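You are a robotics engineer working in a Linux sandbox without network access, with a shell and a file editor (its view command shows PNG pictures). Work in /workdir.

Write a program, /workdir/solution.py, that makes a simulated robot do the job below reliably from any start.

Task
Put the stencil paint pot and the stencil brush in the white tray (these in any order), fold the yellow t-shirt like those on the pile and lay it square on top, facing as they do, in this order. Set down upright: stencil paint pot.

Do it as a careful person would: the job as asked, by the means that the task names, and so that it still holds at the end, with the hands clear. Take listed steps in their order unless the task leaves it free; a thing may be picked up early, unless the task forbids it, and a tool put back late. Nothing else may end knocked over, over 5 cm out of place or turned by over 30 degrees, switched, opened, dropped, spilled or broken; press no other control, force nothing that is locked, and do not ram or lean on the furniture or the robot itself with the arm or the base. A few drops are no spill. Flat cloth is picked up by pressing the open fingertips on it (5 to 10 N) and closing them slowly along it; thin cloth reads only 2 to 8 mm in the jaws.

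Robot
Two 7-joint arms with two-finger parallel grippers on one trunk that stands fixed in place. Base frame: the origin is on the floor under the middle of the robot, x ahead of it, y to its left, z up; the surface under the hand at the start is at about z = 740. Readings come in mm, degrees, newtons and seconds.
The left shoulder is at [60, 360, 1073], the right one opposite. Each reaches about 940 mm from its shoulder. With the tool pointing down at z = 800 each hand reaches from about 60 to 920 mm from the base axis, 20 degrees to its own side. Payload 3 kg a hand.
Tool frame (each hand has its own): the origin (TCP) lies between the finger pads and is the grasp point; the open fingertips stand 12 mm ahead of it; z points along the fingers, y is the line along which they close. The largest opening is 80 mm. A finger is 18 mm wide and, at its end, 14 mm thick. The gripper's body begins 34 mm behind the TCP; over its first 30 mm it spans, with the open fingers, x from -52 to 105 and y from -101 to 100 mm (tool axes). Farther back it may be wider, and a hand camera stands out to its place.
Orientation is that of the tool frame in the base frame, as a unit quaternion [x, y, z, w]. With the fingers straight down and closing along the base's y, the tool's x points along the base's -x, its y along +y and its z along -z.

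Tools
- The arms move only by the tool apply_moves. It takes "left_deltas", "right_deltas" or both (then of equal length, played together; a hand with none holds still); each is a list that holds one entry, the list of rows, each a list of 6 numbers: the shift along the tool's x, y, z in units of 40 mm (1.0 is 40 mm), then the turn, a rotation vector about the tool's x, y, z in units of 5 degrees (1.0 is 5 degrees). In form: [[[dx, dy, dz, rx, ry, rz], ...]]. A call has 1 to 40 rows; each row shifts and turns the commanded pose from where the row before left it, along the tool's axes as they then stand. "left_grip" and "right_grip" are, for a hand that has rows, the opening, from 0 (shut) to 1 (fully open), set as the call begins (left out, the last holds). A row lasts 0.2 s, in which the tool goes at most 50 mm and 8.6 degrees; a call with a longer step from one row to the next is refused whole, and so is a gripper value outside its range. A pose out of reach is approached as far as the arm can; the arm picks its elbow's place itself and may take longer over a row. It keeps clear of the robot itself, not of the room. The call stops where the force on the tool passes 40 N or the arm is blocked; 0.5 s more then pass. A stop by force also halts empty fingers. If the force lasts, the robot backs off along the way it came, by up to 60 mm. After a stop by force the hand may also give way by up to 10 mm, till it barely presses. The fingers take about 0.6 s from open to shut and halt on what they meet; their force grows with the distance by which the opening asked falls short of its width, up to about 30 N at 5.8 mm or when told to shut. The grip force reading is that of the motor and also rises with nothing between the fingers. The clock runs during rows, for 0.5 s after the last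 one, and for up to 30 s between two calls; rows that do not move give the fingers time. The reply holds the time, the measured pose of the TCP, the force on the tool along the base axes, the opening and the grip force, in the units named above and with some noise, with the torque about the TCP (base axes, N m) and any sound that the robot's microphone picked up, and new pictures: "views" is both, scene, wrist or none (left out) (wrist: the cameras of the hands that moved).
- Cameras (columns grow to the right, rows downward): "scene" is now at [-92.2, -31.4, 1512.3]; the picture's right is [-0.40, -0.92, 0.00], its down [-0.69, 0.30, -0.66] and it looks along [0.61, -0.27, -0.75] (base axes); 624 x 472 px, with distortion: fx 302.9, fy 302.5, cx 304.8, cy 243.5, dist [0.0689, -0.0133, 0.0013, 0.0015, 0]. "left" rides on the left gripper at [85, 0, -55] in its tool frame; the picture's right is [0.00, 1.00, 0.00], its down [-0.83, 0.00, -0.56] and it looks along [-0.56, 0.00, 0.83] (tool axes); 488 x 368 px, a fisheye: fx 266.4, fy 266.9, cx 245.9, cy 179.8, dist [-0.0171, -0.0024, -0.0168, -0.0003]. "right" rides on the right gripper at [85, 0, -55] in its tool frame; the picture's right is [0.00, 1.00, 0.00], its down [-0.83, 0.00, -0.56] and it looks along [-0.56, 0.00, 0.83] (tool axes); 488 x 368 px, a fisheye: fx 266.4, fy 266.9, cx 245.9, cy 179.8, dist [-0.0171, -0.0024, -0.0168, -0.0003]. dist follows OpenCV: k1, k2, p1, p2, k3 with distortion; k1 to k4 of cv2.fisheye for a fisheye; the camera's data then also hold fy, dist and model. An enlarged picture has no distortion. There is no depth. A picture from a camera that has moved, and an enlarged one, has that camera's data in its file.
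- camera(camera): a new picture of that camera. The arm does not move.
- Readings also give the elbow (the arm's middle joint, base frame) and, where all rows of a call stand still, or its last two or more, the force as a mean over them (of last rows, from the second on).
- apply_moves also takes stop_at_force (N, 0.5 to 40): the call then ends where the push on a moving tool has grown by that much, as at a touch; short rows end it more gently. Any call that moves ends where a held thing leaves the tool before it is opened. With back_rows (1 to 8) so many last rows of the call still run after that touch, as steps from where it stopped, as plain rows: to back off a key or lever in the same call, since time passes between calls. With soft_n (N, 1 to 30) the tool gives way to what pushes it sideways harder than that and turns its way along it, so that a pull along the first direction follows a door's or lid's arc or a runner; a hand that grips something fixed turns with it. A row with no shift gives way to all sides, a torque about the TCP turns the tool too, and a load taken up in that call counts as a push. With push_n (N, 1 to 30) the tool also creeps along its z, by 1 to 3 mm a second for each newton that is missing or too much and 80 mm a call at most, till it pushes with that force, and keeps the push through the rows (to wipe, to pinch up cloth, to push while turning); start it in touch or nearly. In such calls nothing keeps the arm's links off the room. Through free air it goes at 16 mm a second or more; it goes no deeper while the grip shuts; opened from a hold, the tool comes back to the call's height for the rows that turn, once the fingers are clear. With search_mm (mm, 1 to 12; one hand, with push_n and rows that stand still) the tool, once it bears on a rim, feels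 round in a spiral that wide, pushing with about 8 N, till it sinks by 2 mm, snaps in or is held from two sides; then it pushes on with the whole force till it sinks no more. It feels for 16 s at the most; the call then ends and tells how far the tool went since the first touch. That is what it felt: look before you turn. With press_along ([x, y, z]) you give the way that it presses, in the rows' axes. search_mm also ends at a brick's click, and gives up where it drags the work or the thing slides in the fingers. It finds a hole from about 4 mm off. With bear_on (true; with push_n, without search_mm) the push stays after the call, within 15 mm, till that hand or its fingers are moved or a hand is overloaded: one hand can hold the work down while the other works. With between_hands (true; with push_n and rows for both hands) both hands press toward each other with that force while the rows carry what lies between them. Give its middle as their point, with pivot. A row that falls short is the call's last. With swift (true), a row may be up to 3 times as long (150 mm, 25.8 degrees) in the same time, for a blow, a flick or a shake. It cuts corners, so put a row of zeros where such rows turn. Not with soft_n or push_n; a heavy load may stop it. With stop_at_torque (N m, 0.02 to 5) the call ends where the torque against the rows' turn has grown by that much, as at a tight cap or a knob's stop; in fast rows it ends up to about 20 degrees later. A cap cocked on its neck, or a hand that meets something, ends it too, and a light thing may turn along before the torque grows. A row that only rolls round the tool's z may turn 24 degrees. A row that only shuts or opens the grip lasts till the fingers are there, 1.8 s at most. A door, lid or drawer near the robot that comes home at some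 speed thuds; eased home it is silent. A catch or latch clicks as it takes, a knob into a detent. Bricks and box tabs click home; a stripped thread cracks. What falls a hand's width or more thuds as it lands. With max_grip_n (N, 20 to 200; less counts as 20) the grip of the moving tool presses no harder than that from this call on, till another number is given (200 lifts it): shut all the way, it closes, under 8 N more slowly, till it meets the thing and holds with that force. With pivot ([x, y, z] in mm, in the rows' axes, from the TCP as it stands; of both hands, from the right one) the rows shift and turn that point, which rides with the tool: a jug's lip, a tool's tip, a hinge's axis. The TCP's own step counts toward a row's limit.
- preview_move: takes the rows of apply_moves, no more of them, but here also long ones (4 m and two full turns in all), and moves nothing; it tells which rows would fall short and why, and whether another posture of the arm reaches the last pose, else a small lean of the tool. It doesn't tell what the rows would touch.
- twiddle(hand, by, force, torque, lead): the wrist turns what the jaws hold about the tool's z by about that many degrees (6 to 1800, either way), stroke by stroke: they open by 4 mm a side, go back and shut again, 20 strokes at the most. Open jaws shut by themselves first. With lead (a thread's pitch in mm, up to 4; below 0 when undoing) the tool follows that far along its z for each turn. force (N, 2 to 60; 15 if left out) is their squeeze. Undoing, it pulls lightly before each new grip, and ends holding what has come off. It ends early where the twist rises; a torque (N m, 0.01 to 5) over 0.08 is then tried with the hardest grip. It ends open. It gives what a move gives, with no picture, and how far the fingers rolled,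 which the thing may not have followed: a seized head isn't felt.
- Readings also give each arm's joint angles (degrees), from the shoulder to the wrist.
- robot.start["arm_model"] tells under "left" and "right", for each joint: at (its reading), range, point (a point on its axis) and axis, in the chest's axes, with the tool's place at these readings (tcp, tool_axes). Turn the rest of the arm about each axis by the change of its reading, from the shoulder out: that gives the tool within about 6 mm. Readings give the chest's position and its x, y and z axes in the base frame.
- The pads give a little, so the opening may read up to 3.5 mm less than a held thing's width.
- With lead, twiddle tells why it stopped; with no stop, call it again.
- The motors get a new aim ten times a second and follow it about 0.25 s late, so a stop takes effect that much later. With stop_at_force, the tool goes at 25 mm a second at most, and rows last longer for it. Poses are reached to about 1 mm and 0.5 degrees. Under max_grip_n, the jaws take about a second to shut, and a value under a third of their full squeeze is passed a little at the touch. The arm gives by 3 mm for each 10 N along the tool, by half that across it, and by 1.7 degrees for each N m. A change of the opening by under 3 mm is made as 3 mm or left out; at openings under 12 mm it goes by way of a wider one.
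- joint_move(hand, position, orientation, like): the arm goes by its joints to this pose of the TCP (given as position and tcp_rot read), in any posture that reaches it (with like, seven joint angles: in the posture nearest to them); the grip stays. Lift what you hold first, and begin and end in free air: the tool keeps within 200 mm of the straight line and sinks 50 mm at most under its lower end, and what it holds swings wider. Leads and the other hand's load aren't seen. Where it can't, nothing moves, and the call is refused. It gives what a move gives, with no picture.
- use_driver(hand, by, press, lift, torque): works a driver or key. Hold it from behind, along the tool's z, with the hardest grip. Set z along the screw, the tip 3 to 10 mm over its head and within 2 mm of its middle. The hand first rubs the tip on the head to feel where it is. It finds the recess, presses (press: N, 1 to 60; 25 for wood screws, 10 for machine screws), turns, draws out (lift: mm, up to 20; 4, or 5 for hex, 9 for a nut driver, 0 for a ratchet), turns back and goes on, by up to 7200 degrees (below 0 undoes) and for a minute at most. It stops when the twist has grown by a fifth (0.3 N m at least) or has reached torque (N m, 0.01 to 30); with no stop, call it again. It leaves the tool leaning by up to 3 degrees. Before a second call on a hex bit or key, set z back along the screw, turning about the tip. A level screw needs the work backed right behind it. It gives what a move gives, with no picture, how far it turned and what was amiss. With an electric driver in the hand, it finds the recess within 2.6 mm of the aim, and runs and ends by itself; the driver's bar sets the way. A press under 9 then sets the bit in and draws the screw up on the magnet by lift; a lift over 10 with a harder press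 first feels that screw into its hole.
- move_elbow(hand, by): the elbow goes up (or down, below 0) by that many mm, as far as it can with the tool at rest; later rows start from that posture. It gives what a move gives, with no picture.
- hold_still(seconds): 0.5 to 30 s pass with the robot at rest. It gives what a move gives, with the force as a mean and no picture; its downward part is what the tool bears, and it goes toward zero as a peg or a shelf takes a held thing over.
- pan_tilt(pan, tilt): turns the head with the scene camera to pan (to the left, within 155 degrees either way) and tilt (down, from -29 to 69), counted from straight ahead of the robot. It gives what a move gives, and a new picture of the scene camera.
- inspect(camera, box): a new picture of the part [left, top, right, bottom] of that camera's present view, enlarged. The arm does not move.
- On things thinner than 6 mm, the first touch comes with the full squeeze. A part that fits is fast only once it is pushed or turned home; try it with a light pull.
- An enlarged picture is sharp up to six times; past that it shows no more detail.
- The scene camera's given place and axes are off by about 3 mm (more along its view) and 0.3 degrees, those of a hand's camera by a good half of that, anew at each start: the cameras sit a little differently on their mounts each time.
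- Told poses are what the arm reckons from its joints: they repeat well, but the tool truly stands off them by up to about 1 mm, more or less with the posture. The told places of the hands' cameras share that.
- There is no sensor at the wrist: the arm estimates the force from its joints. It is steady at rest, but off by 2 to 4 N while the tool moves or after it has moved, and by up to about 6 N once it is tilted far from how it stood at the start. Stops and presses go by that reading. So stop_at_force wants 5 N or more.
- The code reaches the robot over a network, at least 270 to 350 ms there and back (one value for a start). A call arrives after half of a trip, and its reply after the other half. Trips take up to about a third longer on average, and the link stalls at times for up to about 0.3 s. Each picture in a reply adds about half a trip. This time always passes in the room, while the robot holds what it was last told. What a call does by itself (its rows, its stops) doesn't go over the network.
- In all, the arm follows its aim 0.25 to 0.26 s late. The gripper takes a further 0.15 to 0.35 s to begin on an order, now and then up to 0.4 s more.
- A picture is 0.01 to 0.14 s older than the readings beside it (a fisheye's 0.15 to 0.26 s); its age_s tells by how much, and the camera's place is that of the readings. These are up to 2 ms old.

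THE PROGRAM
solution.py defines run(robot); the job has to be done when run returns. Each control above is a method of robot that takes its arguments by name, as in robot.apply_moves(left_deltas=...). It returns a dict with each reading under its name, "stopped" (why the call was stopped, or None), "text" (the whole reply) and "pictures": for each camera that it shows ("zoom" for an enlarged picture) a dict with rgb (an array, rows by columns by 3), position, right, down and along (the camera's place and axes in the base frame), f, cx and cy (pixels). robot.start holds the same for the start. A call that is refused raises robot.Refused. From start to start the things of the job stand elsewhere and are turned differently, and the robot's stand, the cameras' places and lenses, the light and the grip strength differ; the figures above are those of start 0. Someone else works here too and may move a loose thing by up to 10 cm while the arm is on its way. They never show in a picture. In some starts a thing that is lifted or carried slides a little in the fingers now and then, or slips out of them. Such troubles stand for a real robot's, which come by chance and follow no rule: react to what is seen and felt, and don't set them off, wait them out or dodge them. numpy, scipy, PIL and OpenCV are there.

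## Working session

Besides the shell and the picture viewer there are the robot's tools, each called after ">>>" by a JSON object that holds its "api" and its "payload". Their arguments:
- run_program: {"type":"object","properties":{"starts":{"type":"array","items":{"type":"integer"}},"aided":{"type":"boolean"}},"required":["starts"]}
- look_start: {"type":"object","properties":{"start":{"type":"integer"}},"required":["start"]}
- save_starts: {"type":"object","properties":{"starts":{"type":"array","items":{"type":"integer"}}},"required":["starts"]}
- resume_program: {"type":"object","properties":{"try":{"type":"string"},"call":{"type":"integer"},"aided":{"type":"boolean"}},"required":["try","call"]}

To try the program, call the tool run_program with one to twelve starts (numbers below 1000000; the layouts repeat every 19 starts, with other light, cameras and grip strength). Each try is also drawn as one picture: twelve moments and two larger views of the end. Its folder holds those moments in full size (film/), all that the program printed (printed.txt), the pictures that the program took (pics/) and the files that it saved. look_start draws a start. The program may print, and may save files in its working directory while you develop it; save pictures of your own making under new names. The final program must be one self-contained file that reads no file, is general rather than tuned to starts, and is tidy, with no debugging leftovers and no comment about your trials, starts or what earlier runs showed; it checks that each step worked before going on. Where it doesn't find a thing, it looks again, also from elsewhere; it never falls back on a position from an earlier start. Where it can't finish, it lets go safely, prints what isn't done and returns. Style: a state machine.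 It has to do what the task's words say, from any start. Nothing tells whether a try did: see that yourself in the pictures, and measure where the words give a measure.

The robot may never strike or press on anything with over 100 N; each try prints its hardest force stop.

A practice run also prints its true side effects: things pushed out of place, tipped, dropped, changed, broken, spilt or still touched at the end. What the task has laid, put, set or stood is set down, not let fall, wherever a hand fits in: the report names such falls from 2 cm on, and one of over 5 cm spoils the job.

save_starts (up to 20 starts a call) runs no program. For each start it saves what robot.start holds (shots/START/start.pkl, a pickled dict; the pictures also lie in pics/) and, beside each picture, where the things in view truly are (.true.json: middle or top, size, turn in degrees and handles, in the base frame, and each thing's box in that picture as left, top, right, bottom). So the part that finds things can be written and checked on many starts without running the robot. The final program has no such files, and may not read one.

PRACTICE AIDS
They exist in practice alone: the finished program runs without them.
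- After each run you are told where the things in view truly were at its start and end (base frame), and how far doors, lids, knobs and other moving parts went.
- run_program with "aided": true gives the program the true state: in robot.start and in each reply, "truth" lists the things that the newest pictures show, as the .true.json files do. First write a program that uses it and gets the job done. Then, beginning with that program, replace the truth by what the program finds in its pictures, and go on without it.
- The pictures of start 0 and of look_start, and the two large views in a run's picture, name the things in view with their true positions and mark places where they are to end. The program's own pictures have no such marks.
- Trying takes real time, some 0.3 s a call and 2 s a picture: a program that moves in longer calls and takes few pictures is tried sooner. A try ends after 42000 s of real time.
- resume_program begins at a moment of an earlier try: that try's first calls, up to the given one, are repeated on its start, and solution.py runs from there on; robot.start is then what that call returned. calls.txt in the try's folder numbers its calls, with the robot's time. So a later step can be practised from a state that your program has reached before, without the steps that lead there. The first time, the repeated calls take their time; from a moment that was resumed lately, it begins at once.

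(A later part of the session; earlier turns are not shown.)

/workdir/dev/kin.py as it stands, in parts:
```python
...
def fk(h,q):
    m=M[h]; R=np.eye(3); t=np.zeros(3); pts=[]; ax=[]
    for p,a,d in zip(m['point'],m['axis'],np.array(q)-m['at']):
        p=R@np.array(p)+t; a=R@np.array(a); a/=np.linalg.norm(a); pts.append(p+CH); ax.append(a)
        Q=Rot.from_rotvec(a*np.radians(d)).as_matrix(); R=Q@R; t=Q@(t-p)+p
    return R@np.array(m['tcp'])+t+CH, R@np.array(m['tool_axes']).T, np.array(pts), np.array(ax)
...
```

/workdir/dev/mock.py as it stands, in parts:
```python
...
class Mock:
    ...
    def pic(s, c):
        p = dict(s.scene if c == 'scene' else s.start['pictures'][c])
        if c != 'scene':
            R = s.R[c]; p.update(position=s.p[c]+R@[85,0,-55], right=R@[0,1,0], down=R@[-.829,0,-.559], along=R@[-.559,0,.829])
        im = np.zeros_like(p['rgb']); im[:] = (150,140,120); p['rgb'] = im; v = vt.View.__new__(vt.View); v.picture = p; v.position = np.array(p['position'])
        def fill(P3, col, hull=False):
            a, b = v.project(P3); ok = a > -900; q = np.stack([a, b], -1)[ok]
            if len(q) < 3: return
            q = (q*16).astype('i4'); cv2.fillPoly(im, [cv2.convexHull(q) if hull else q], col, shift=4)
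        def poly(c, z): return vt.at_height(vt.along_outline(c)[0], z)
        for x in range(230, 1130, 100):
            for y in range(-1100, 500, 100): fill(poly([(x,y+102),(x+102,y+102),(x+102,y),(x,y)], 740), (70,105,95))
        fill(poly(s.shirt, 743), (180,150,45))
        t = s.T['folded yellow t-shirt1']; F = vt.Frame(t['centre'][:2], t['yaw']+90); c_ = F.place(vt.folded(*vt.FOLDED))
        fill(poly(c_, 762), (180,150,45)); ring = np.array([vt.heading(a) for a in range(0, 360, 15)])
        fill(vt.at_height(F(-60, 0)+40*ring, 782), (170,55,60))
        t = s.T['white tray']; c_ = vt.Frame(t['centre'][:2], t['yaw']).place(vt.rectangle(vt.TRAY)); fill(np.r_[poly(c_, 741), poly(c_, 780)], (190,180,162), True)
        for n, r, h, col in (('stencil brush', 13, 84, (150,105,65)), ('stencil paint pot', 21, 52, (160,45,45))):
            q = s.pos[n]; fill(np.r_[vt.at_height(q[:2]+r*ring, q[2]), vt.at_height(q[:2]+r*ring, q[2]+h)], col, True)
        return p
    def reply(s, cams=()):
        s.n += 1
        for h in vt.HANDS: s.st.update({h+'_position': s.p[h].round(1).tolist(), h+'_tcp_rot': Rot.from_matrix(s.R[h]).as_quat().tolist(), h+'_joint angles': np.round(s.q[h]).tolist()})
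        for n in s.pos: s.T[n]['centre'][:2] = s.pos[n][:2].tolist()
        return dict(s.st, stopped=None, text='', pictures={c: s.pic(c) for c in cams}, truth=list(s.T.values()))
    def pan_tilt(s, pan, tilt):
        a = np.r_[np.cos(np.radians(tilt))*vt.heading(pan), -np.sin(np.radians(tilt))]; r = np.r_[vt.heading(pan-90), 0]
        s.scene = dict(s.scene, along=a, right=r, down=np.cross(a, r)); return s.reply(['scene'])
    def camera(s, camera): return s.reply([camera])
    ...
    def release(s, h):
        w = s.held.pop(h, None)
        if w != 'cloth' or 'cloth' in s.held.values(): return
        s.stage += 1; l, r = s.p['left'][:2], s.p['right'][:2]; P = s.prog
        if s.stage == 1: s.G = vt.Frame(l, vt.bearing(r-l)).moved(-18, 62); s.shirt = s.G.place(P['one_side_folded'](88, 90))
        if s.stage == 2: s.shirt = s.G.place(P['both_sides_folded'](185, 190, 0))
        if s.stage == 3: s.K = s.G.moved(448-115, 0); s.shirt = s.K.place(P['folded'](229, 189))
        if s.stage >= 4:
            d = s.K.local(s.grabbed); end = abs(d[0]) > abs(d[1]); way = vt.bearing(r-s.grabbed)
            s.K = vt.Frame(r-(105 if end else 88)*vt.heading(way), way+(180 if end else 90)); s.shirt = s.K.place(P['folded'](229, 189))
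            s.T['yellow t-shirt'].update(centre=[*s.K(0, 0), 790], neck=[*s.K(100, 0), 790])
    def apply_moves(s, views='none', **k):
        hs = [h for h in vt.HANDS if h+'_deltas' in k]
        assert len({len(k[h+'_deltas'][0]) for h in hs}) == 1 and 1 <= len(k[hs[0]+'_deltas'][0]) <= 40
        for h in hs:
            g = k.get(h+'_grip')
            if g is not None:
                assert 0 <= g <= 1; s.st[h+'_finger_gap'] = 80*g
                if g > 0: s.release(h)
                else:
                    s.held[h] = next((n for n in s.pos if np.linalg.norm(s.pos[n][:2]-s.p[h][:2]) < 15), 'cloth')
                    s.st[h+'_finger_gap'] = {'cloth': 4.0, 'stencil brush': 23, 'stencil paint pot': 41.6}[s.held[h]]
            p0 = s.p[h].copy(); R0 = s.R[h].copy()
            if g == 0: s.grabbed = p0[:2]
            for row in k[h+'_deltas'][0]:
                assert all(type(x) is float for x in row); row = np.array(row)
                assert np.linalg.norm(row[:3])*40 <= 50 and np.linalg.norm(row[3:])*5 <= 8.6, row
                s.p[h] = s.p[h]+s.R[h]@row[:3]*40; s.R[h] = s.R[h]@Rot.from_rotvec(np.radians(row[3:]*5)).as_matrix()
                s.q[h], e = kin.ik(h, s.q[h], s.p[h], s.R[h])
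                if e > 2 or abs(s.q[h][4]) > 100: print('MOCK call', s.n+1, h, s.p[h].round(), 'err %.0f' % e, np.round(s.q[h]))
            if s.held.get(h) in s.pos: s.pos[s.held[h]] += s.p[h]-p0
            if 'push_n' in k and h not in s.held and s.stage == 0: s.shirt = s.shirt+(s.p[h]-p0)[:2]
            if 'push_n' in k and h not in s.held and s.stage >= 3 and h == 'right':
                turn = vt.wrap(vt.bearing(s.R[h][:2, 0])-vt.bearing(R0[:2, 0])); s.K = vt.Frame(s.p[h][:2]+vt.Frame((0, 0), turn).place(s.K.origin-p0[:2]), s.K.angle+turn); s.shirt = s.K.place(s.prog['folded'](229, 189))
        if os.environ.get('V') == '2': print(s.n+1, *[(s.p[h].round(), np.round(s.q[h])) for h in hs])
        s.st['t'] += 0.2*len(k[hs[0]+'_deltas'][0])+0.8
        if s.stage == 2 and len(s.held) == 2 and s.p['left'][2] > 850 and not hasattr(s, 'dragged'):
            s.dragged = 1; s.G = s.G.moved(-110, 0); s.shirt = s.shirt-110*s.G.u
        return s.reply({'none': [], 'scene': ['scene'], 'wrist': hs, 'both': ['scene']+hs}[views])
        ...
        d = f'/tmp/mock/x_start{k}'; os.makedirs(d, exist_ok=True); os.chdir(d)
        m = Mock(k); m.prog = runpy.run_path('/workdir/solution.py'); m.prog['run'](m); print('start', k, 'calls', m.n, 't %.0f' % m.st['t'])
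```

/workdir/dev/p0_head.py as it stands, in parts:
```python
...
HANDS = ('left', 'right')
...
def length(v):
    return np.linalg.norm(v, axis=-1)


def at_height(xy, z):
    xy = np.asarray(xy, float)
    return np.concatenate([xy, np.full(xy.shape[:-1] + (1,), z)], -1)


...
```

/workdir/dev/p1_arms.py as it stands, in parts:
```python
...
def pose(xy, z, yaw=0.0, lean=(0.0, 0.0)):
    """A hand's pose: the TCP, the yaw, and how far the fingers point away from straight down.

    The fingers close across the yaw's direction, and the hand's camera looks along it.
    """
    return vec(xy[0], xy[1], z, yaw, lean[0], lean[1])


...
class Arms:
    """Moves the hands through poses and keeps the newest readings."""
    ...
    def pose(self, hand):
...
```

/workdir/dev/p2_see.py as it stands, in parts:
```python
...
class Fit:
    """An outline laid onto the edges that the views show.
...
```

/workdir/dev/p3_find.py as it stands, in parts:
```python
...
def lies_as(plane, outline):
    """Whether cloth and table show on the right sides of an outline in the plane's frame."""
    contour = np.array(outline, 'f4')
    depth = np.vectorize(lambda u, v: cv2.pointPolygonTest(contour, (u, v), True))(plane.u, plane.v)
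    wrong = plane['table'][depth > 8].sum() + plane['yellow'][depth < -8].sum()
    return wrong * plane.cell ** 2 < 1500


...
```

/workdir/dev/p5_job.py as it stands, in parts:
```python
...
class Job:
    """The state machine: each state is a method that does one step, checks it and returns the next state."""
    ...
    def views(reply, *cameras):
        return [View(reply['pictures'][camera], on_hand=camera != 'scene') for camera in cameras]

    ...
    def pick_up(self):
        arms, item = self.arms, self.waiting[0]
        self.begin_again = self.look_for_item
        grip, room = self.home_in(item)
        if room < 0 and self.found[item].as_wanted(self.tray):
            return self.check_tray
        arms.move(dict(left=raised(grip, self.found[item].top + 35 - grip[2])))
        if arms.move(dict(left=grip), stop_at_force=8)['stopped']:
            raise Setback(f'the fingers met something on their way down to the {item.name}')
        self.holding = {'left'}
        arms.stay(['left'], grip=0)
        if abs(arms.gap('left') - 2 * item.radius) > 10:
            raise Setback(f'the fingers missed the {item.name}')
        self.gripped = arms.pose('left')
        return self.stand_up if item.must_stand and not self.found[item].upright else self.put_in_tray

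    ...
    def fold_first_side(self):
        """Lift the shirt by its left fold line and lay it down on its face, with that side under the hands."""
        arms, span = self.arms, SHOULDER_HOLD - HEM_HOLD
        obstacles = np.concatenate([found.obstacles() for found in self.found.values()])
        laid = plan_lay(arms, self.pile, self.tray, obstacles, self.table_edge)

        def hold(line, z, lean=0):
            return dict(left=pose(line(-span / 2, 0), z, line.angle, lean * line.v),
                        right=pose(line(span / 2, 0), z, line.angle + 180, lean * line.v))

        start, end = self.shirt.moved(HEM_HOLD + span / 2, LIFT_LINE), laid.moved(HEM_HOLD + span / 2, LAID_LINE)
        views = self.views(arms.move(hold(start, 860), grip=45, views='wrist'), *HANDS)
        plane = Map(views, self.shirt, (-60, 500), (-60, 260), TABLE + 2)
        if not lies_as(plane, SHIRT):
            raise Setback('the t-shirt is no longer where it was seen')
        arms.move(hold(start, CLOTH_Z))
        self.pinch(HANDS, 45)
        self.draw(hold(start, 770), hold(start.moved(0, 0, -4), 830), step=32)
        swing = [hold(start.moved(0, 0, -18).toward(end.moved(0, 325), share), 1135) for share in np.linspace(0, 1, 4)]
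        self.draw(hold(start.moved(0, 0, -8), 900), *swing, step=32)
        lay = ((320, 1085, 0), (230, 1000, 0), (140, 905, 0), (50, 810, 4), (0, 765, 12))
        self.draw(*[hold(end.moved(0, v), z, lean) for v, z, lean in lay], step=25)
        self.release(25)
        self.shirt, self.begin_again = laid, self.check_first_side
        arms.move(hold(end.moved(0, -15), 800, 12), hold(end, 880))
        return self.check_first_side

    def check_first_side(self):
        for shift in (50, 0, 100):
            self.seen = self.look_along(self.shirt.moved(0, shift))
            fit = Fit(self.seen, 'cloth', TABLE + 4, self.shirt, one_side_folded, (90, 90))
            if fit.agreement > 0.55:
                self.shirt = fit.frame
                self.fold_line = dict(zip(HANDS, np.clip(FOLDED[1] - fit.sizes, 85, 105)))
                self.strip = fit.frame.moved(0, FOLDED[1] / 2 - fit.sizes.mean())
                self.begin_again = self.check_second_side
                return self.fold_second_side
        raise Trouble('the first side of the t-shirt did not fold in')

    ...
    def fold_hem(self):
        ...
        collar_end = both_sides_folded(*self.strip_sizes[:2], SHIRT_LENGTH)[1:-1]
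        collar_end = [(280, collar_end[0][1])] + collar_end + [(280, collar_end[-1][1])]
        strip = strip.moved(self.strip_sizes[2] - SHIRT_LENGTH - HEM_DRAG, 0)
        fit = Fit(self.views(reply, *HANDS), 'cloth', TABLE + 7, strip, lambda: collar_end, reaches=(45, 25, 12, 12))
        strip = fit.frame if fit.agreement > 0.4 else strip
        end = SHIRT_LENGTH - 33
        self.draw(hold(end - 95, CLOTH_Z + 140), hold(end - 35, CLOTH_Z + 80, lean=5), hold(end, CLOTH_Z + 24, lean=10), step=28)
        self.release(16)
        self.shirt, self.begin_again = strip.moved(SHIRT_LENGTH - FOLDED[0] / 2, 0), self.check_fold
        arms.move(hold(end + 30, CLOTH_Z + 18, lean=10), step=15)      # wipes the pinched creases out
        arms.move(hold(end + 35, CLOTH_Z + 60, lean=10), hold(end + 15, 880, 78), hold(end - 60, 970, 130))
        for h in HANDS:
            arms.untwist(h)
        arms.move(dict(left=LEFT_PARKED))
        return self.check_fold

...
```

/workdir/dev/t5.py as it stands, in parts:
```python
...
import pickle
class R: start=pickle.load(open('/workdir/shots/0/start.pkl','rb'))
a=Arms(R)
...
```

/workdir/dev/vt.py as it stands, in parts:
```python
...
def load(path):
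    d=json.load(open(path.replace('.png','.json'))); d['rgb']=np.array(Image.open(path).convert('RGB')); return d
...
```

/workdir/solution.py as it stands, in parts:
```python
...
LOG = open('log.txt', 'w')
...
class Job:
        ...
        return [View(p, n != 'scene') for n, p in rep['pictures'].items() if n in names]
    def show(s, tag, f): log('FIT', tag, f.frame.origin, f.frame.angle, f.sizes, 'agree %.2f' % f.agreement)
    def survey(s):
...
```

```bash
cd /workdir/dev; sed -i 's/plane.cell \*\* 2 < 1500/plane.cell ** 2 < 700/' p3_find.py; python3 - <<'E'
import pickle
d=pickle.load(open('/workdir/shots/0/start.pkl','rb')); print([k for k in d])
s=open('mock.py').read()
s=s.replace("s.scene = dict(s.scene, along=a","s.st['head pan, tilt'] = [pan, tilt]; s.scene = dict(s.scene, along=a")
s=s.replace("P['both_sides_folded'](185, 190, 0)","P['both_sides_folded'](185, 190, 448)").replace("-110","-118")
s=s.replace("fill(vt.at_height(F(-60, 0)+40*ring, 782), (170,55,60))","fill(vt.at_height(F(-66, 0)+40*ring, 782), (170,55,60))")
s=s.replace("                if e > 2 or abs(s.q[h][4]) > 100:","                el = kin.fk(h, s.q[h])[2][3]; s.worst = max(getattr(s, 'worst', (0,)), (round(el[1]), s.n+1, round(el[2]))); s.low = min(getattr(s, 'low', (9999,)), (round(el[2]), s.n+1, h))\n                if e > 2 or abs(s.q[h][4]) > 100:")
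s=s.replace("'t %.0f' % m.st['t'])","'t %.0f' % m.st['t'], 'elbow y', m.worst, 'z', m.low)")
s=s.replace("h+'_joint angles': np.round(s.q[h]).tolist()}","h+'_joint angles': np.round(s.q[h]).tolist(), h+'_elbow': kin.fk(h, s.q[h])[2][3].round().tolist()}")
s=s.replace("            if s.held.get(h) in s.pos: s.pos[s.held[h]] += s.p[h]-p0","            if s.held.get(h) in s.pos: s.pos[s.held[h]] += s.p[h]-p0; s.pos[s.held[h]][2] = max(744, s.pos[s.held[h]][2])")
open('mock.py','w').write(s)
E
cat > w_log.py <<'E'


# ---- development wrapper
import os, time, traceback
T0 = time.time(); LOG = open('log.txt', 'w'); START = int(os.getcwd().split('start')[-1]); TRUTH = {}
def log(*a): print(*[np.round(x, 1) if isinstance(x, (np.ndarray, float)) else x for x in a], file=LOG, flush=True)
def fr(F): return f'{F.origin.round(1)} {F.angle:.1f}'
_call = Arms.call
def call(s, name, **k):
    rep = _call(s, name, **k); st = s.state; s.n = getattr(s, 'n', 0)+1
    for t in rep.get('truth', None) or []: TRUTH[t['name']+(str(int(t['centre'][2] > 760)) if 'folded' in t['name'] else '')] = t
    hs = [h for h in HANDS if h+'_deltas' in k or k.get('hand') == h]
    log('  ', s.n, name[:5], 't', st['t'], 'w%.0f' % (time.time()-T0), *[f"| {h[0]} {' '.join('%.0f' % x for x in s.pose(h))} F{st[h+'_contact_force'][2]} gap {st[h+'_finger_gap']} q {np.round(st[h+'_joint angles'])[[0, 1, 2, 4, 5]].astype(int)} el {np.round(st[h+'_elbow'][1:]).astype(int)}" for h in hs], 'STOP '+rep['stopped'][:70] if rep.get('stopped') else '', *rep.get('pictures', {}))
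    for l in rep['text'].split('\n'):
        if any(w in l for w in ('reach', 'short', 'sound', 'heard')): log('   NOTE', l)
    return rep
Arms.call = call
_fit = Fit.__init__
def fit_init(s, *a, **k): _fit(s, *a, **k); log('   fit', fr(s.frame), s.sizes, 'agree %.2f' % s.agreement)
Fit.__init__ = fit_init
_find = find_item
def find_item(view, item, *a):
    f = _find(view, item, *a); t = TRUTH.get(item.name)
    log('   item', item.name, f and (f.upright, fr(f.frame)), 'truth', t and (t['centre'], t['tilt']), 'ERR %.1f' % length(f.frame.origin-t['centre'][:2]) if f and t else '')
    return f
def wrap_state(name):
    inner = getattr(Job, name)
    def state(s):
        log('STATE', name)
        try: nxt = inner(s)
        except (Setback, Trouble) as e: log('RAISED', repr(e)); raise
        if name == 'check_first_side': log('FIT A', fr(s.shirt))
        if name == 'check_second_side': log('FIT B', fr(s.strip))
        if name == 'check_fold': log('FIT package', fr(s.shirt)); log('pile', fr(s.pile)); log('tow start', fr(s.tow_start))
        if name == 'check_tray': log('tray', fr(s.tray), TRUTH.get('white tray', {}).get('centre'))
        return HOOK(s, name, nxt)
    state.__name__ = name; setattr(Job, name, state)
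for _n in 'look_around look_for_item pick_up stand_up put_in_tray check_tray prepare_fold draw_nearer fold_first_side check_first_side fold_second_side check_second_side fold_hem check_fold line_up turn_over tow check_pile'.split(): wrap_state(_n)
def HOOK(s, name, nxt): return nxt
def run(robot):
    try: Job(robot).run()
    except Exception as e: log(traceback.format_exc()); print('ERROR', repr(e)[:100])
E
cat > build.sh <<'E'
#!/bin/bash
cd /workdir/dev; cat p0_head.py p1_arms.py p2_see.py p3_find.py p4_fold.py p5_job.py "$@" > ../solution.py
E
chmod +x build.sh; ./build.sh w_log.py; time ./mk.sh 0 3; grep -A12 Traceback /tmp/mock/x_start*/log.txt | head -30
```

```text
['stopped', 'text', 't', 'left_position', 'left_tcp_rot', 'left_contact_force', 'left_ft_torque', 'left_finger_gap', 'left_gripper_force', 'left_joint angles', 'left_elbow', 'right_position', 'right_tcp_rot', 'right_contact_force', 'right_ft_torque', 'right_finger_gap', 'right_gripper_force', 'right_joint angles', 'right_elbow', 'chest position', 'chest axes', 'head pan, tilt', 'pictures', 'arm_model']
Done.
start 0 calls 73 t 172 elbow y (394, 56, 1398) z (1089, 70, 'right')
Done.
start 3 calls 79 t 187 elbow y (401, 59, 1397) z (1061, 75, 'right')
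real	0m5.049s
user	0m9.538s
sys	0m0.139s
```

```bash
cd /workdir && ls && ls dev && wc -l dev/p*.py && cat dev/build.sh dev/mk.sh dev/w_log.py
```

```text
dev
pics
runs
shots
solution.py
start0
tab.py
build.sh
e1.py
e10.py
e2.py
e3.py
e4.py
e5.py
e6.py
e7.py
e8.py
e9.py
kin.py
lay.py
lib0.py
lib1.py
mk.sh
mock.py
mont.py
old
oview.py
p0_head.py
p1_arms.py
p2_see.py
p3_find.py
p4_fold.py
p5_job.py
plan0.py
reach.py
st.py
sum.sh
t1.py
t10.py
t11.py
t12.py
t13.py
t14.py
t15.py
t16.py
t17.py
t18.py
t19.py
t2.py
t20.py
t3.py
t4.py
t5.py
t6.py
t7.py
t8.py
t9.py
tow0.py
vis0.py
vt.py
w_log.py
  129 dev/p0_head.py
  140 dev/p1_arms.py
  152 dev/p2_see.py
  193 dev/p3_find.py
  165 dev/p4_fold.py
  501 dev/p5_job.py
   28 dev/plan0.py
 1308 total
#!/bin/bash
cd /workdir/dev; cat p0_head.py p1_arms.py p2_see.py p3_find.py p4_fold.py p5_job.py "$@" > ../solution.py
#!/bin/bash
# mock on the given starts, two at a time
cd /workdir; printf '%s\n' "$@" | xargs -P2 -I{} sh -c 'OMP_NUM_THREADS=1 OPENBLAS_NUM_THREADS=1 python3 dev/mock.py {} > /tmp/mock_{}.txt 2>&1'
for k in "$@"; do cut -c1-170 /tmp/mock_$k.txt | awk '/^MOCK/{n++; if(n<3)print; next}{print $0 (n?" mock lines " n:""); n=0}'; done


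# ---- development wrapper
import os, time, traceback
T0 = time.time(); LOG = open('log.txt', 'w'); START = int(os.getcwd().split('start')[-1]); TRUTH = {}
def log(*a): print(*[np.round(x, 1) if isinstance(x, (np.ndarray, float)) else x for x in a], file=LOG, flush=True)
def fr(F): return f'{F.origin.round(1)} {F.angle:.1f}'
_call = Arms.call
def call(s, name, **k):
    rep = _call(s, name, **k); st = s.state; s.n = getattr(s, 'n', 0)+1
    for t in rep.get('truth', None) or []: TRUTH[t['name']+(str(int(t['centre'][2] > 760)) if 'folded' in t['name'] else '')] = t
    hs = [h for h in HANDS if h+'_deltas' in k or k.get('hand') == h]
    log('  ', s.n, name[:5], 't', st['t'], 'w%.0f' % (time.time()-T0), *[f"| {h[0]} {' '.join('%.0f' % x for x in s.pose(h))} F{st[h+'_contact_force'][2]} gap {st[h+'_finger_gap']} q {np.round(st[h+'_joint angles'])[[0, 1, 2, 4, 5]].astype(int)} el {np.round(st[h+'_elbow'][1:]).astype(int)}" for h in hs], 'STOP '+rep['stopped'][:70] if rep.get('stopped') else '', *rep.get('pictures', {}))
    for l in rep['text'].split('\n'):
        if any(w in l for w in ('reach', 'short', 'sound', 'heard')): log('   NOTE', l)
    return rep
Arms.call = call
_fit = Fit.__init__
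def fit_init(s, *a, **k): _fit(s, *a, **k); log('   fit', fr(s.frame), s.sizes, 'agree %.2f' % s.agreement)
Fit.__init__ = fit_init
_find = find_item
def find_item(view, item, *a):
    f = _find(view, item, *a); t = TRUTH.get(item.name)
    log('   item', item.name, f and (f.upright, fr(f.frame)), 'truth', t and (t['centre'], t['tilt']), 'ERR %.1f' % length(f.frame.origin-t['centre'][:2]) if f and t else '')
    return f
def wrap_state(name):
    inner = getattr(Job, name)
    def state(s):
        log('STATE', name)
        try: nxt = inner(s)
        except (Setback, Trouble) as e: log('RAISED', repr(e)); raise
        if name == 'check_first_side': log('FIT A', fr(s.shirt))
        if name == 'check_second_side': log('FIT B', fr(s.strip))
        if name == 'check_fold': log('FIT package', fr(s.shirt)); log('pile', fr(s.pile)); log('tow start', fr(s.tow_start))
        if name == 'check_tray': log('tray', fr(s.tray), TRUTH.get('white tray', {}).get('centre'))
        return HOOK(s, name, nxt)
    state.__name__ = name; setattr(Job, name, state)
for _n in 'look_around look_for_item pick_up stand_up put_in_tray check_tray prepare_fold draw_nearer fold_first_side check_first_side fold_second_side check_second_side fold_hem check_fold line_up turn_over tow check_pile'.split(): wrap_state(_n)
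def HOOK(s, name, nxt): return nxt
def run(robot):
    try: Job(robot).run()
    except Exception as e: log(traceback.format_exc()); print('ERROR', repr(e)[:100])
```

```bash
cd /workdir && cat dev/p0_head.py dev/p1_arms.py dev/p2_see.py
```

```text
"""Put the paint pot and the brush in the tray, fold the t-shirt and lay it on the pile.

The shirt is lifted along one fold line and laid down on its face, which folds that side in.
The other side and then the hem are folded over it. The right hand takes the folded shirt by its
lower edge, turns it over and draws it onto the pile from the far side, so that the collar ends there.
Lengths are in mm, angles in degrees, forces in N; places are in the base frame.
"""
import copy

import cv2
import numpy as np
from scipy import ndimage, optimize
from scipy.spatial.transform import Rotation

TABLE = 740.0
OPEN = 80.0
HANDS = ('left', 'right')

# The flat shirt: u runs from the hem to the collar, v to the left. One half, from the hem round.
SHIRT_HALF = [(0, 166), (260, 167), (250, 205), (340, 259), (400, 160), (435, 72), (448, 54), (433, 0)]
SHIRT_LENGTH = 448.0
FOLDED = (229.0, 189.0)          # length and width of the shirts on the pile
PILE_TOP = TABLE + 42
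TRAY = (150.0, 130.0)
TRAY_RIM = TABLE + 40
TRAY_FLOOR = TABLE + 4


class Trouble(Exception):
    """The job cannot go on."""


class Setback(Exception):
    """A step went wrong; the hands let go, and it is begun again with a fresh look."""


# ---------------------------------------------------------------- geometry

def vec(*values):
    return np.array(values, float)


def heading(angle):
    return vec(np.cos(np.radians(angle)), np.sin(np.radians(angle)))


def bearing(v):
    return float(np.degrees(np.arctan2(v[1], v[0])))


def unit(v):
    return v / max(length(v), 1e-9)


def wrap(angle, period=360):
    return (angle + period / 2) % period - period / 2


def length(v):
    return np.linalg.norm(v, axis=-1)


def at_height(xy, z):
    xy = np.asarray(xy, float)
    return np.concatenate([xy, np.full(xy.shape[:-1] + (1,), z)], -1)


class Frame:
    """Axes on the table: u along the angle, v to the left of it."""

    def __init__(self, origin, angle):
        self.origin, self.angle = np.array(origin, float), float(angle)
        self.u, self.v = heading(angle), heading(angle + 90)

    def __call__(self, u, v):
        return self.origin + np.multiply.outer(u, self.u) + np.multiply.outer(v, self.v)

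    def place(self, uv):
        return self(*np.moveaxis(np.asarray(uv, float), -1, 0))

    def local(self, xy):
        return (np.asarray(xy, float) - self.origin) @ np.array([self.u, self.v]).T

    def moved(self, u, v, turn=0.0):
        return Frame(self(u, v), self.angle + turn)

    def toward(self, other, share):
        return Frame(self.origin + share * (other.origin - self.origin),
                     self.angle + share * wrap(other.angle - self.angle))

    def near(self, other, distance, turn, period=360):
        return length(other.origin - self.origin) < distance and abs(wrap(other.angle - self.angle, period)) < turn


def mirrored(half):
    return [(u, -v) for u, v in reversed(half)]


def rectangle(size):
    a, b = size[0] / 2, size[1] / 2
    return [(-a, b), (a, b), (a, -b), (-a, -b)]


def rounded(size, cut=7):
    a, b = size[0] / 2, size[1] / 2
    half = [(-a, b - cut), (cut - a, b), (a - cut, b), (a, b - cut)]
    return half + mirrored(half)


def along_outline(corners, counts=None, spacing=10.0):
    """Points on a clockwise outline, their outward normals, and how many lie on each side."""
    starts = np.asarray(corners, float)
    sides = np.roll(starts, -1, 0) - starts
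    if counts is None:
        counts = np.maximum(1, length(sides) // spacing).astype(int)
    side = np.repeat(np.arange(len(starts)), counts)
    share = np.concatenate([(np.arange(n) + 0.5) / n for n in counts])
    normals = sides[:, ::-1] * (-1, 1) / np.maximum(length(sides), 1e-6)[:, None]
    return starts[side] + share[:, None] * sides[side], normals[side], counts


def box_distance(frame, size, xy):
    """How far points lie outside a rectangle (below 0: inside it)."""
    beyond = np.abs(frame.local(xy)) - np.asarray(size) / 2
    return length(np.maximum(beyond, 0)) + np.minimum(beyond.max(-1), 0)


SHIRT = SHIRT_HALF + mirrored(SHIRT_HALF[:-1])


# ---------------------------------------------------------------- arms

FINGERS_DOWN = np.diag([-1.0, 1.0, -1.0])
UPPER_ARM, FOREARM, HAND_LENGTH, WRIST_OFFSET = 326.6, 392.7, 207.0, 88.0
LONGEST_STRETCH, LEAST_WRIST_BEND = 704.0, 5.0


def pose(xy, z, yaw=0.0, lean=(0.0, 0.0)):
    """A hand's pose: the TCP, the yaw, and how far the fingers point away from straight down.

    The fingers close across the yaw's direction, and the hand's camera looks along it.
    """
    return vec(xy[0], xy[1], z, yaw, lean[0], lean[1])


def raised(p, dz):
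    return p + vec(0, 0, dz, 0, 0, 0)


def lean_matrix(lean):
    return Rotation.from_rotvec(np.radians([lean[1], -lean[0], 0])).as_matrix()


def tool_axes(p):
    return lean_matrix(p[4:]) @ Rotation.from_euler('z', p[3], degrees=True).as_matrix() @ FINGERS_DOWN


def row_between(a, b):
    axes = tool_axes(a)
    turn = Rotation.from_matrix(axes.T @ tool_axes(b)).as_rotvec()
    return np.r_[axes.T @ (b[:3] - a[:3]) / 40, np.degrees(turn) / 5]


class Arms:
    """Moves the hands through poses and keeps the newest readings."""

    def __init__(self, robot):
        self.robot = robot
        self.state = dict(robot.start)
        chest = np.array(self.state['chest position'])
        self.shoulder = {h: chest + self.state['arm_model'][h]['point'][0] for h in HANDS}
        self.pressed_in = {h: np.zeros(3) for h in HANDS}

    def call(self, name, **arguments):
        reply = getattr(self.robot, name)(**arguments)
        self.state.update(reply)
        return reply

    def gap(self, hand):
        return self.state[hand + '_finger_gap']

    def radius(self, hand, xy):
        return length(np.asarray(xy) - self.shoulder[hand][:2])

    def outward(self, hand, xy):
        return unit(xy - self.shoulder[hand][:2])

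    def pose(self, hand):
        position = np.array(self.state[hand + '_position'], float)
        axes = Rotation.from_quat(self.state[hand + '_tcp_rot']).as_matrix()
        fingers = axes[:, 2]
        sideways = max(length(fingers[:2]), 1e-9)
        lean = fingers[:2] / sideways * np.degrees(np.arctan2(sideways, -fingers[2]))
        yaw = bearing((lean_matrix(lean).T @ axes @ FINGERS_DOWN)[:, 0])
        middle = self.easiest_yaw(hand, position[:2])
        return np.r_[position, middle + wrap(yaw - middle), lean]

    def easiest_yaw(self, hand, xy):
        """The yaw in the middle of the last joint's range."""
        return bearing(self.outward(hand, xy)) + (45 if hand == 'right' else -45)

    def within_reach(self, hand, p):
        """The pose, leant just enough that the arm is not stretched nor its wrist straight."""
        outward = self.outward(hand, p[:2])
        extra = np.arange(-40, 60, 0.25)
        lean = np.radians(p[4:] @ outward + extra)
        r = self.radius(hand, p[:2]) - HAND_LENGTH * np.sin(lean) - WRIST_OFFSET * np.cos(lean)
        z = p[2] - self.shoulder[hand][2] + HAND_LENGTH * np.cos(lean) - WRIST_OFFSET * np.sin(lean)
        stretch = np.hypot(r, z)
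        cosine = (FOREARM ** 2 + stretch ** 2 - UPPER_ARM ** 2) / (2 * FOREARM * stretch)
        bend = np.degrees(np.arctan2(z, r) - np.arccos(np.clip(cosine, -1, 1)) - lean) + 78
        fault = np.maximum(stretch - LONGEST_STRETCH, 0) + np.maximum(LEAST_WRIST_BEND - bend, 0)
        return p + np.r_[0, 0, 0, 0, outward * extra[np.argmin(10 * fault + np.abs(extra))]]

    def steps(self, start, end, step):
        """Poses, one for each row, that take the hands straight from one waypoint to the next."""
        count = max(1, *(int(np.ceil(length(end[h][:3] - start[h][:3]) / step)) for h in end))
        while True:
            steps = [{h: self.within_reach(h, start[h] + share * (end[h] - start[h])) for h in end}
                     for share in np.arange(1, count + 1) / count]
            turn = max(5 * length(row_between(a[h], b[h])[3:]) for a, b in zip([start] + steps, steps) for h in end)
            if turn <= 8.0 or count > 200:
                return steps
            count = max(count + 1, int(count * min(turn / 8.0, 1.5)))

    def move(self, *waypoints, step=45.0, grip=None, views='none', **options):
        """Go through waypoints, each a dict of poses by hand. The grip is the opening in mm."""
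        hands = list(waypoints[0])
        path = [{h: self.pose(h) + np.r_[self.pressed_in[h], 0, 0, 0] for h in hands}]
        for waypoint in waypoints:
            path += self.steps(path[-1], {h: self.within_reach(h, waypoint[h]) for h in hands}, step)
        if views != 'none':     # pictures are older than the readings, so the hands come to rest first
            path += path[-1:] * 2
        while True:
            rows = {h: [row_between(a[h], b[h]).tolist() for a, b in zip(path, path[1:41])] for h in hands}
            path = path[40:]
            reply = self.play(rows, grip, views='none' if len(path) > 1 else views, **options)
            if reply['stopped'] or len(path) <= 1:
                return reply

    def stay(self, hands, rows=1, grip=None, **options):
        return self.play({h: [[0.0] * 6] * rows for h in hands}, grip, **options)

    def play(self, rows, grip, **options):
        for h in rows:
            options[h + '_deltas'] = [rows[h]]
            if grip is not None:
                options[h + '_grip'] = grip / OPEN
        reply = self.call('apply_moves', **options)
        for h in rows:      # the arm gives 0.3 mm for each newton that it pushes with
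            self.pressed_in[h] = tool_axes(self.pose(h))[:, 2] * 0.3 * options.get('push_n', 0)
        if reply['stopped'] and 'left the tool' not in reply['stopped'] and 'stop_at_force' not in options:
            raise Setback('the arm was ' + reply['stopped'])
        return reply

    def untwist(self, hand):
        """In free air, bring an elbow that has wandered to the side back over the hand's way out."""
        joints = self.state[hand + '_joint angles']
        if abs(joints[2]) < 25:
            return
        p = self.pose(hand)
        side = 1 if hand == 'right' else -1
        way = bearing(self.outward(hand, p[:2]))
        like = [side * way, joints[1], 0.0, joints[3], 0.0, joints[5], side * float(way - p[3])]
        try:
            self.call('joint_move', hand=hand, position=p[:3].tolist(),
                      orientation=list(self.state[hand + '_tcp_rot']), like=like)
        except self.robot.Refused:
            pass

# ---------------------------------------------------------------- pictures

def convex_cover(mask):
    points = cv2.findNonZero(cv2.erode(mask.astype('u1'), np.ones((5, 5))))
    cover = np.zeros(mask.shape, 'u1')
    return (cover if points is None else cv2.fillConvexPoly(cover, cv2.convexHull(points), 1)) > 0


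class View:
    """A picture sorted by colour. Colours count relative to the table's, which takes out the light."""

    def __init__(self, picture, on_hand=False):
        self.picture = picture
        self.position = np.array(picture['position'], float)
        rgb = np.log(cv2.GaussianBlur(picture['rgb'].astype('f4'), (0, 0), 0.7) + 4)
        tone = np.dstack([rgb[..., 0] - rgb[..., 1], rgb[..., 2] - rgb[..., 1], rgb[..., 1]])
        rows, columns = np.indices(tone.shape[:2])
        self.clear = np.ones(tone.shape[:2], bool)
        if on_hand:         # leave out the dark corners and the fingers
            self.clear = (np.hypot(columns - picture['cx'], rows - picture['cy']) < 0.97 * picture['f']) \
                & (rows < picture['cy'] + 0.22 * picture['f'])
        teal = self.clear & (tone[..., 0] < -0.17) & (tone[..., 1] > -0.3)
        reference = np.median(tone[teal], 0) if teal.sum() > 300 else vec(-0.3, -0.1, np.median(rgb[..., 1]))
        red, blue, light = np.moveaxis(tone - reference, -1, 0)
        masks = dict(
            table=(red < 0.24) & (blue > -0.3) & (red - blue < 0.5) & (red < 0.14 - blue),
            yellow=(blue < -0.27) & (red > 0.2) & (red < 0.85),
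            red=red >= 0.85,
            wood=(red > 0.36) & (red < 0.85) & (blue < -0.12) & (red > -1.1 * blue),
            white=(red > 0.2) & (red < 0.55) & (np.abs(blue) < 0.12) & (light > -0.5))
        masks['wood'] &= convex_cover(masks['table'] & self.clear)     # the room has wood in it too
        masks['cloth'] = masks['yellow'] | masks['red']
        masks['seen'] = self.clear
        self.masks = {name: (mask & self.clear).astype('f4') for name, mask in masks.items()}

    def project(self, points):
        """The column and row at which points show; far outside the picture where they don't."""
        p = self.picture
        x, y, z = ((points - self.position) @ np.asarray(p[axis]) for axis in ('right', 'down', 'along'))
        k = p.get('dist', np.zeros(5))
        if p.get('model') == 'fisheye':
            r = np.hypot(x, y) + 1e-9
            t = np.arctan2(r, z)
            scale = t * np.polyval([k[3], k[2], k[1], k[0], 1], t * t) / r
            a, b, ahead = x * scale, y * scale, t < 1.2
        else:
            x, y = x / np.maximum(z, 1), y / np.maximum(z, 1)
            r2 = x * x + y * y
            scale = np.polyval([k[4], k[1], k[0], 1], r2)
            a = x * scale + 2 * k[2] * x * y + k[3] * (r2 + 2 * x * x)
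            b = y * scale + 2 * k[3] * x * y + k[2] * (r2 + 2 * y * y)
            ahead = (z > 1) & (r2 < 2.5)
        return (np.where(ahead, p['cx'] + p['f'] * a, -999), np.where(ahead, p['cy'] + p.get('fy', p['f']) * b, -999))

    def sample(self, name, points):
        """How much of a colour shows at each point, from 0 to 1."""
        column, row = self.project(points)
        return ndimage.map_coordinates(self.masks[name], [row, column], order=1)

    def without(self, outline, top):
        """This view less what shows of a thing with that outline, from the table up to its top."""
        hidden = np.zeros(self.clear.shape, 'f4')
        for z in np.linspace(TABLE, top, 4):
            pixels = np.stack(self.project(at_height(along_outline(outline)[0], z)), -1)
            pixels = pixels[pixels[:, 0] > -999].round().astype('i4')
            if len(pixels) > 2:
                cv2.fillPoly(hidden, [pixels], 1)
        view = copy.copy(self)
        view.masks = {name: mask * (1 - cv2.dilate(hidden, np.ones((5, 5)))) for name, mask in self.masks.items()}
        return view

    def weight(self, points):
        """Near and steep views measure best."""
        d = self.position - points
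        return d[..., 2] / length(d) * 400 / np.maximum(length(d), 300)


class Map:
    """What some views show of a level plane, as a grid over a frame's axes."""

    def __init__(self, views, frame, u_range, v_range, z, cell=4.0):
        self.frame, self.cell = frame, cell
        self.u, self.v = np.meshgrid(np.arange(*u_range, cell), np.arange(*v_range, cell), indexing='ij')
        self.xy = frame(self.u, self.v)
        self.views, self.points = views, at_height(self.xy, z)

    def __getitem__(self, name):
        """How much of a colour shows in each cell; the better views count more."""
        weights = [view.weight(self.points) ** 3 for view in self.views]
        total = sum(w * view.sample('seen', self.points) for w, view in zip(weights, self.views))
        return sum(w * view.sample(name, self.points) for w, view in zip(weights, self.views)) / (total + 1e-9)

    def best_place(self, gain, outline, angles, margin=0):
        """The frame in which an outline covers the most gain, and its mean gain there.

        With a margin, gain in a band that wide round the outline counts against it.
        """
        half = int(length(np.asarray(outline, float)).max() / self.cell) + margin + 2
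        padded = cv2.copyMakeBorder(gain.astype('f4'), *[half] * 4, cv2.BORDER_CONSTANT, value=0)
        best = (-np.inf, None)
        for angle in angles:
            corners = Frame((0, 0), angle - self.frame.angle).place(outline)[:, ::-1] / self.cell + half
            inside = cv2.fillPoly(np.zeros((2 * half + 1,) * 2, 'f4'), [corners.round().astype('i4')], 1)
            band = cv2.dilate(inside, np.ones((2 * margin + 1,) * 2)) - inside
            score = cv2.matchTemplate(padded, inside - band, cv2.TM_CCORR) / inside.sum()
            where = np.unravel_index(score.argmax(), score.shape)
            if score[where] > best[0]:
                best = (score[where], Frame(self.xy[where], angle))
        return best[1], best[0]


def edge_offsets(view, colour, points, normals, z, reach):
    """How far along each normal a colour gives way to the table, and where that was seen."""
    steps = np.arange(-reach - 8, reach + 8.5)
    line = at_height(points[:, None] + steps[:, None] * normals[:, None], z)
    inner = ndimage.uniform_filter1d(view.sample(colour, line), 7, axis=1)[:, 4:-12]
    outer = ndimage.uniform_filter1d(view.sample('table', line), 7, axis=1)[:, 12:-4]
    score = inner + outer - 0.1 * np.abs(steps[8:-8]) / reach
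    best = score.argmax(1)
    return steps[8:-8][best], (np.minimum(inner, outer)[np.arange(len(best)), best] > 0.55)


class Fit:
    """An outline laid onto the edges that the views show.

    shape(*sizes) gives its corners; the frame and the sizes are adjusted. `agreement` is the share
    of the outline that has an edge within 8 mm.
    """

    def __init__(self, views, colour, z, frame, shape, sizes=(), reaches=(45, 25, 12, 12)):
        x = guess = np.r_[frame.origin, frame.angle, sizes]
        counts = along_outline(shape(*sizes))[2]

        def outline(x):
            return along_outline(Frame(x[:2], x[2]).place(shape(*x[3:])), counts)[:2]

        for reach in reaches:
            points, normals = outline(x)
            found = [edge_offsets(view, colour, points, normals, z, reach) for view in views]
            offsets = np.array([offset for offset, _ in found])
            weights = np.array([seen * view.weight(at_height(points, z)) for view, (_, seen) in zip(views, found)])

            def misfit(y):
                shift = ((outline(y)[0] - points) * normals).sum(1)
                return np.r_[((shift - offsets) * weights).ravel(), 0.05 * (y - guess)]

            x = optimize.least_squares(misfit, x, loss='cauchy', f_scale=reach / 4, max_nfev=20).x
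        self.frame, self.sizes = Frame(x[:2], x[2]), x[3:]
        self.corners = shape(*self.sizes)
        self.agreement = ((weights > 0) & (np.abs(offsets) < 8)).any(0).mean()
```

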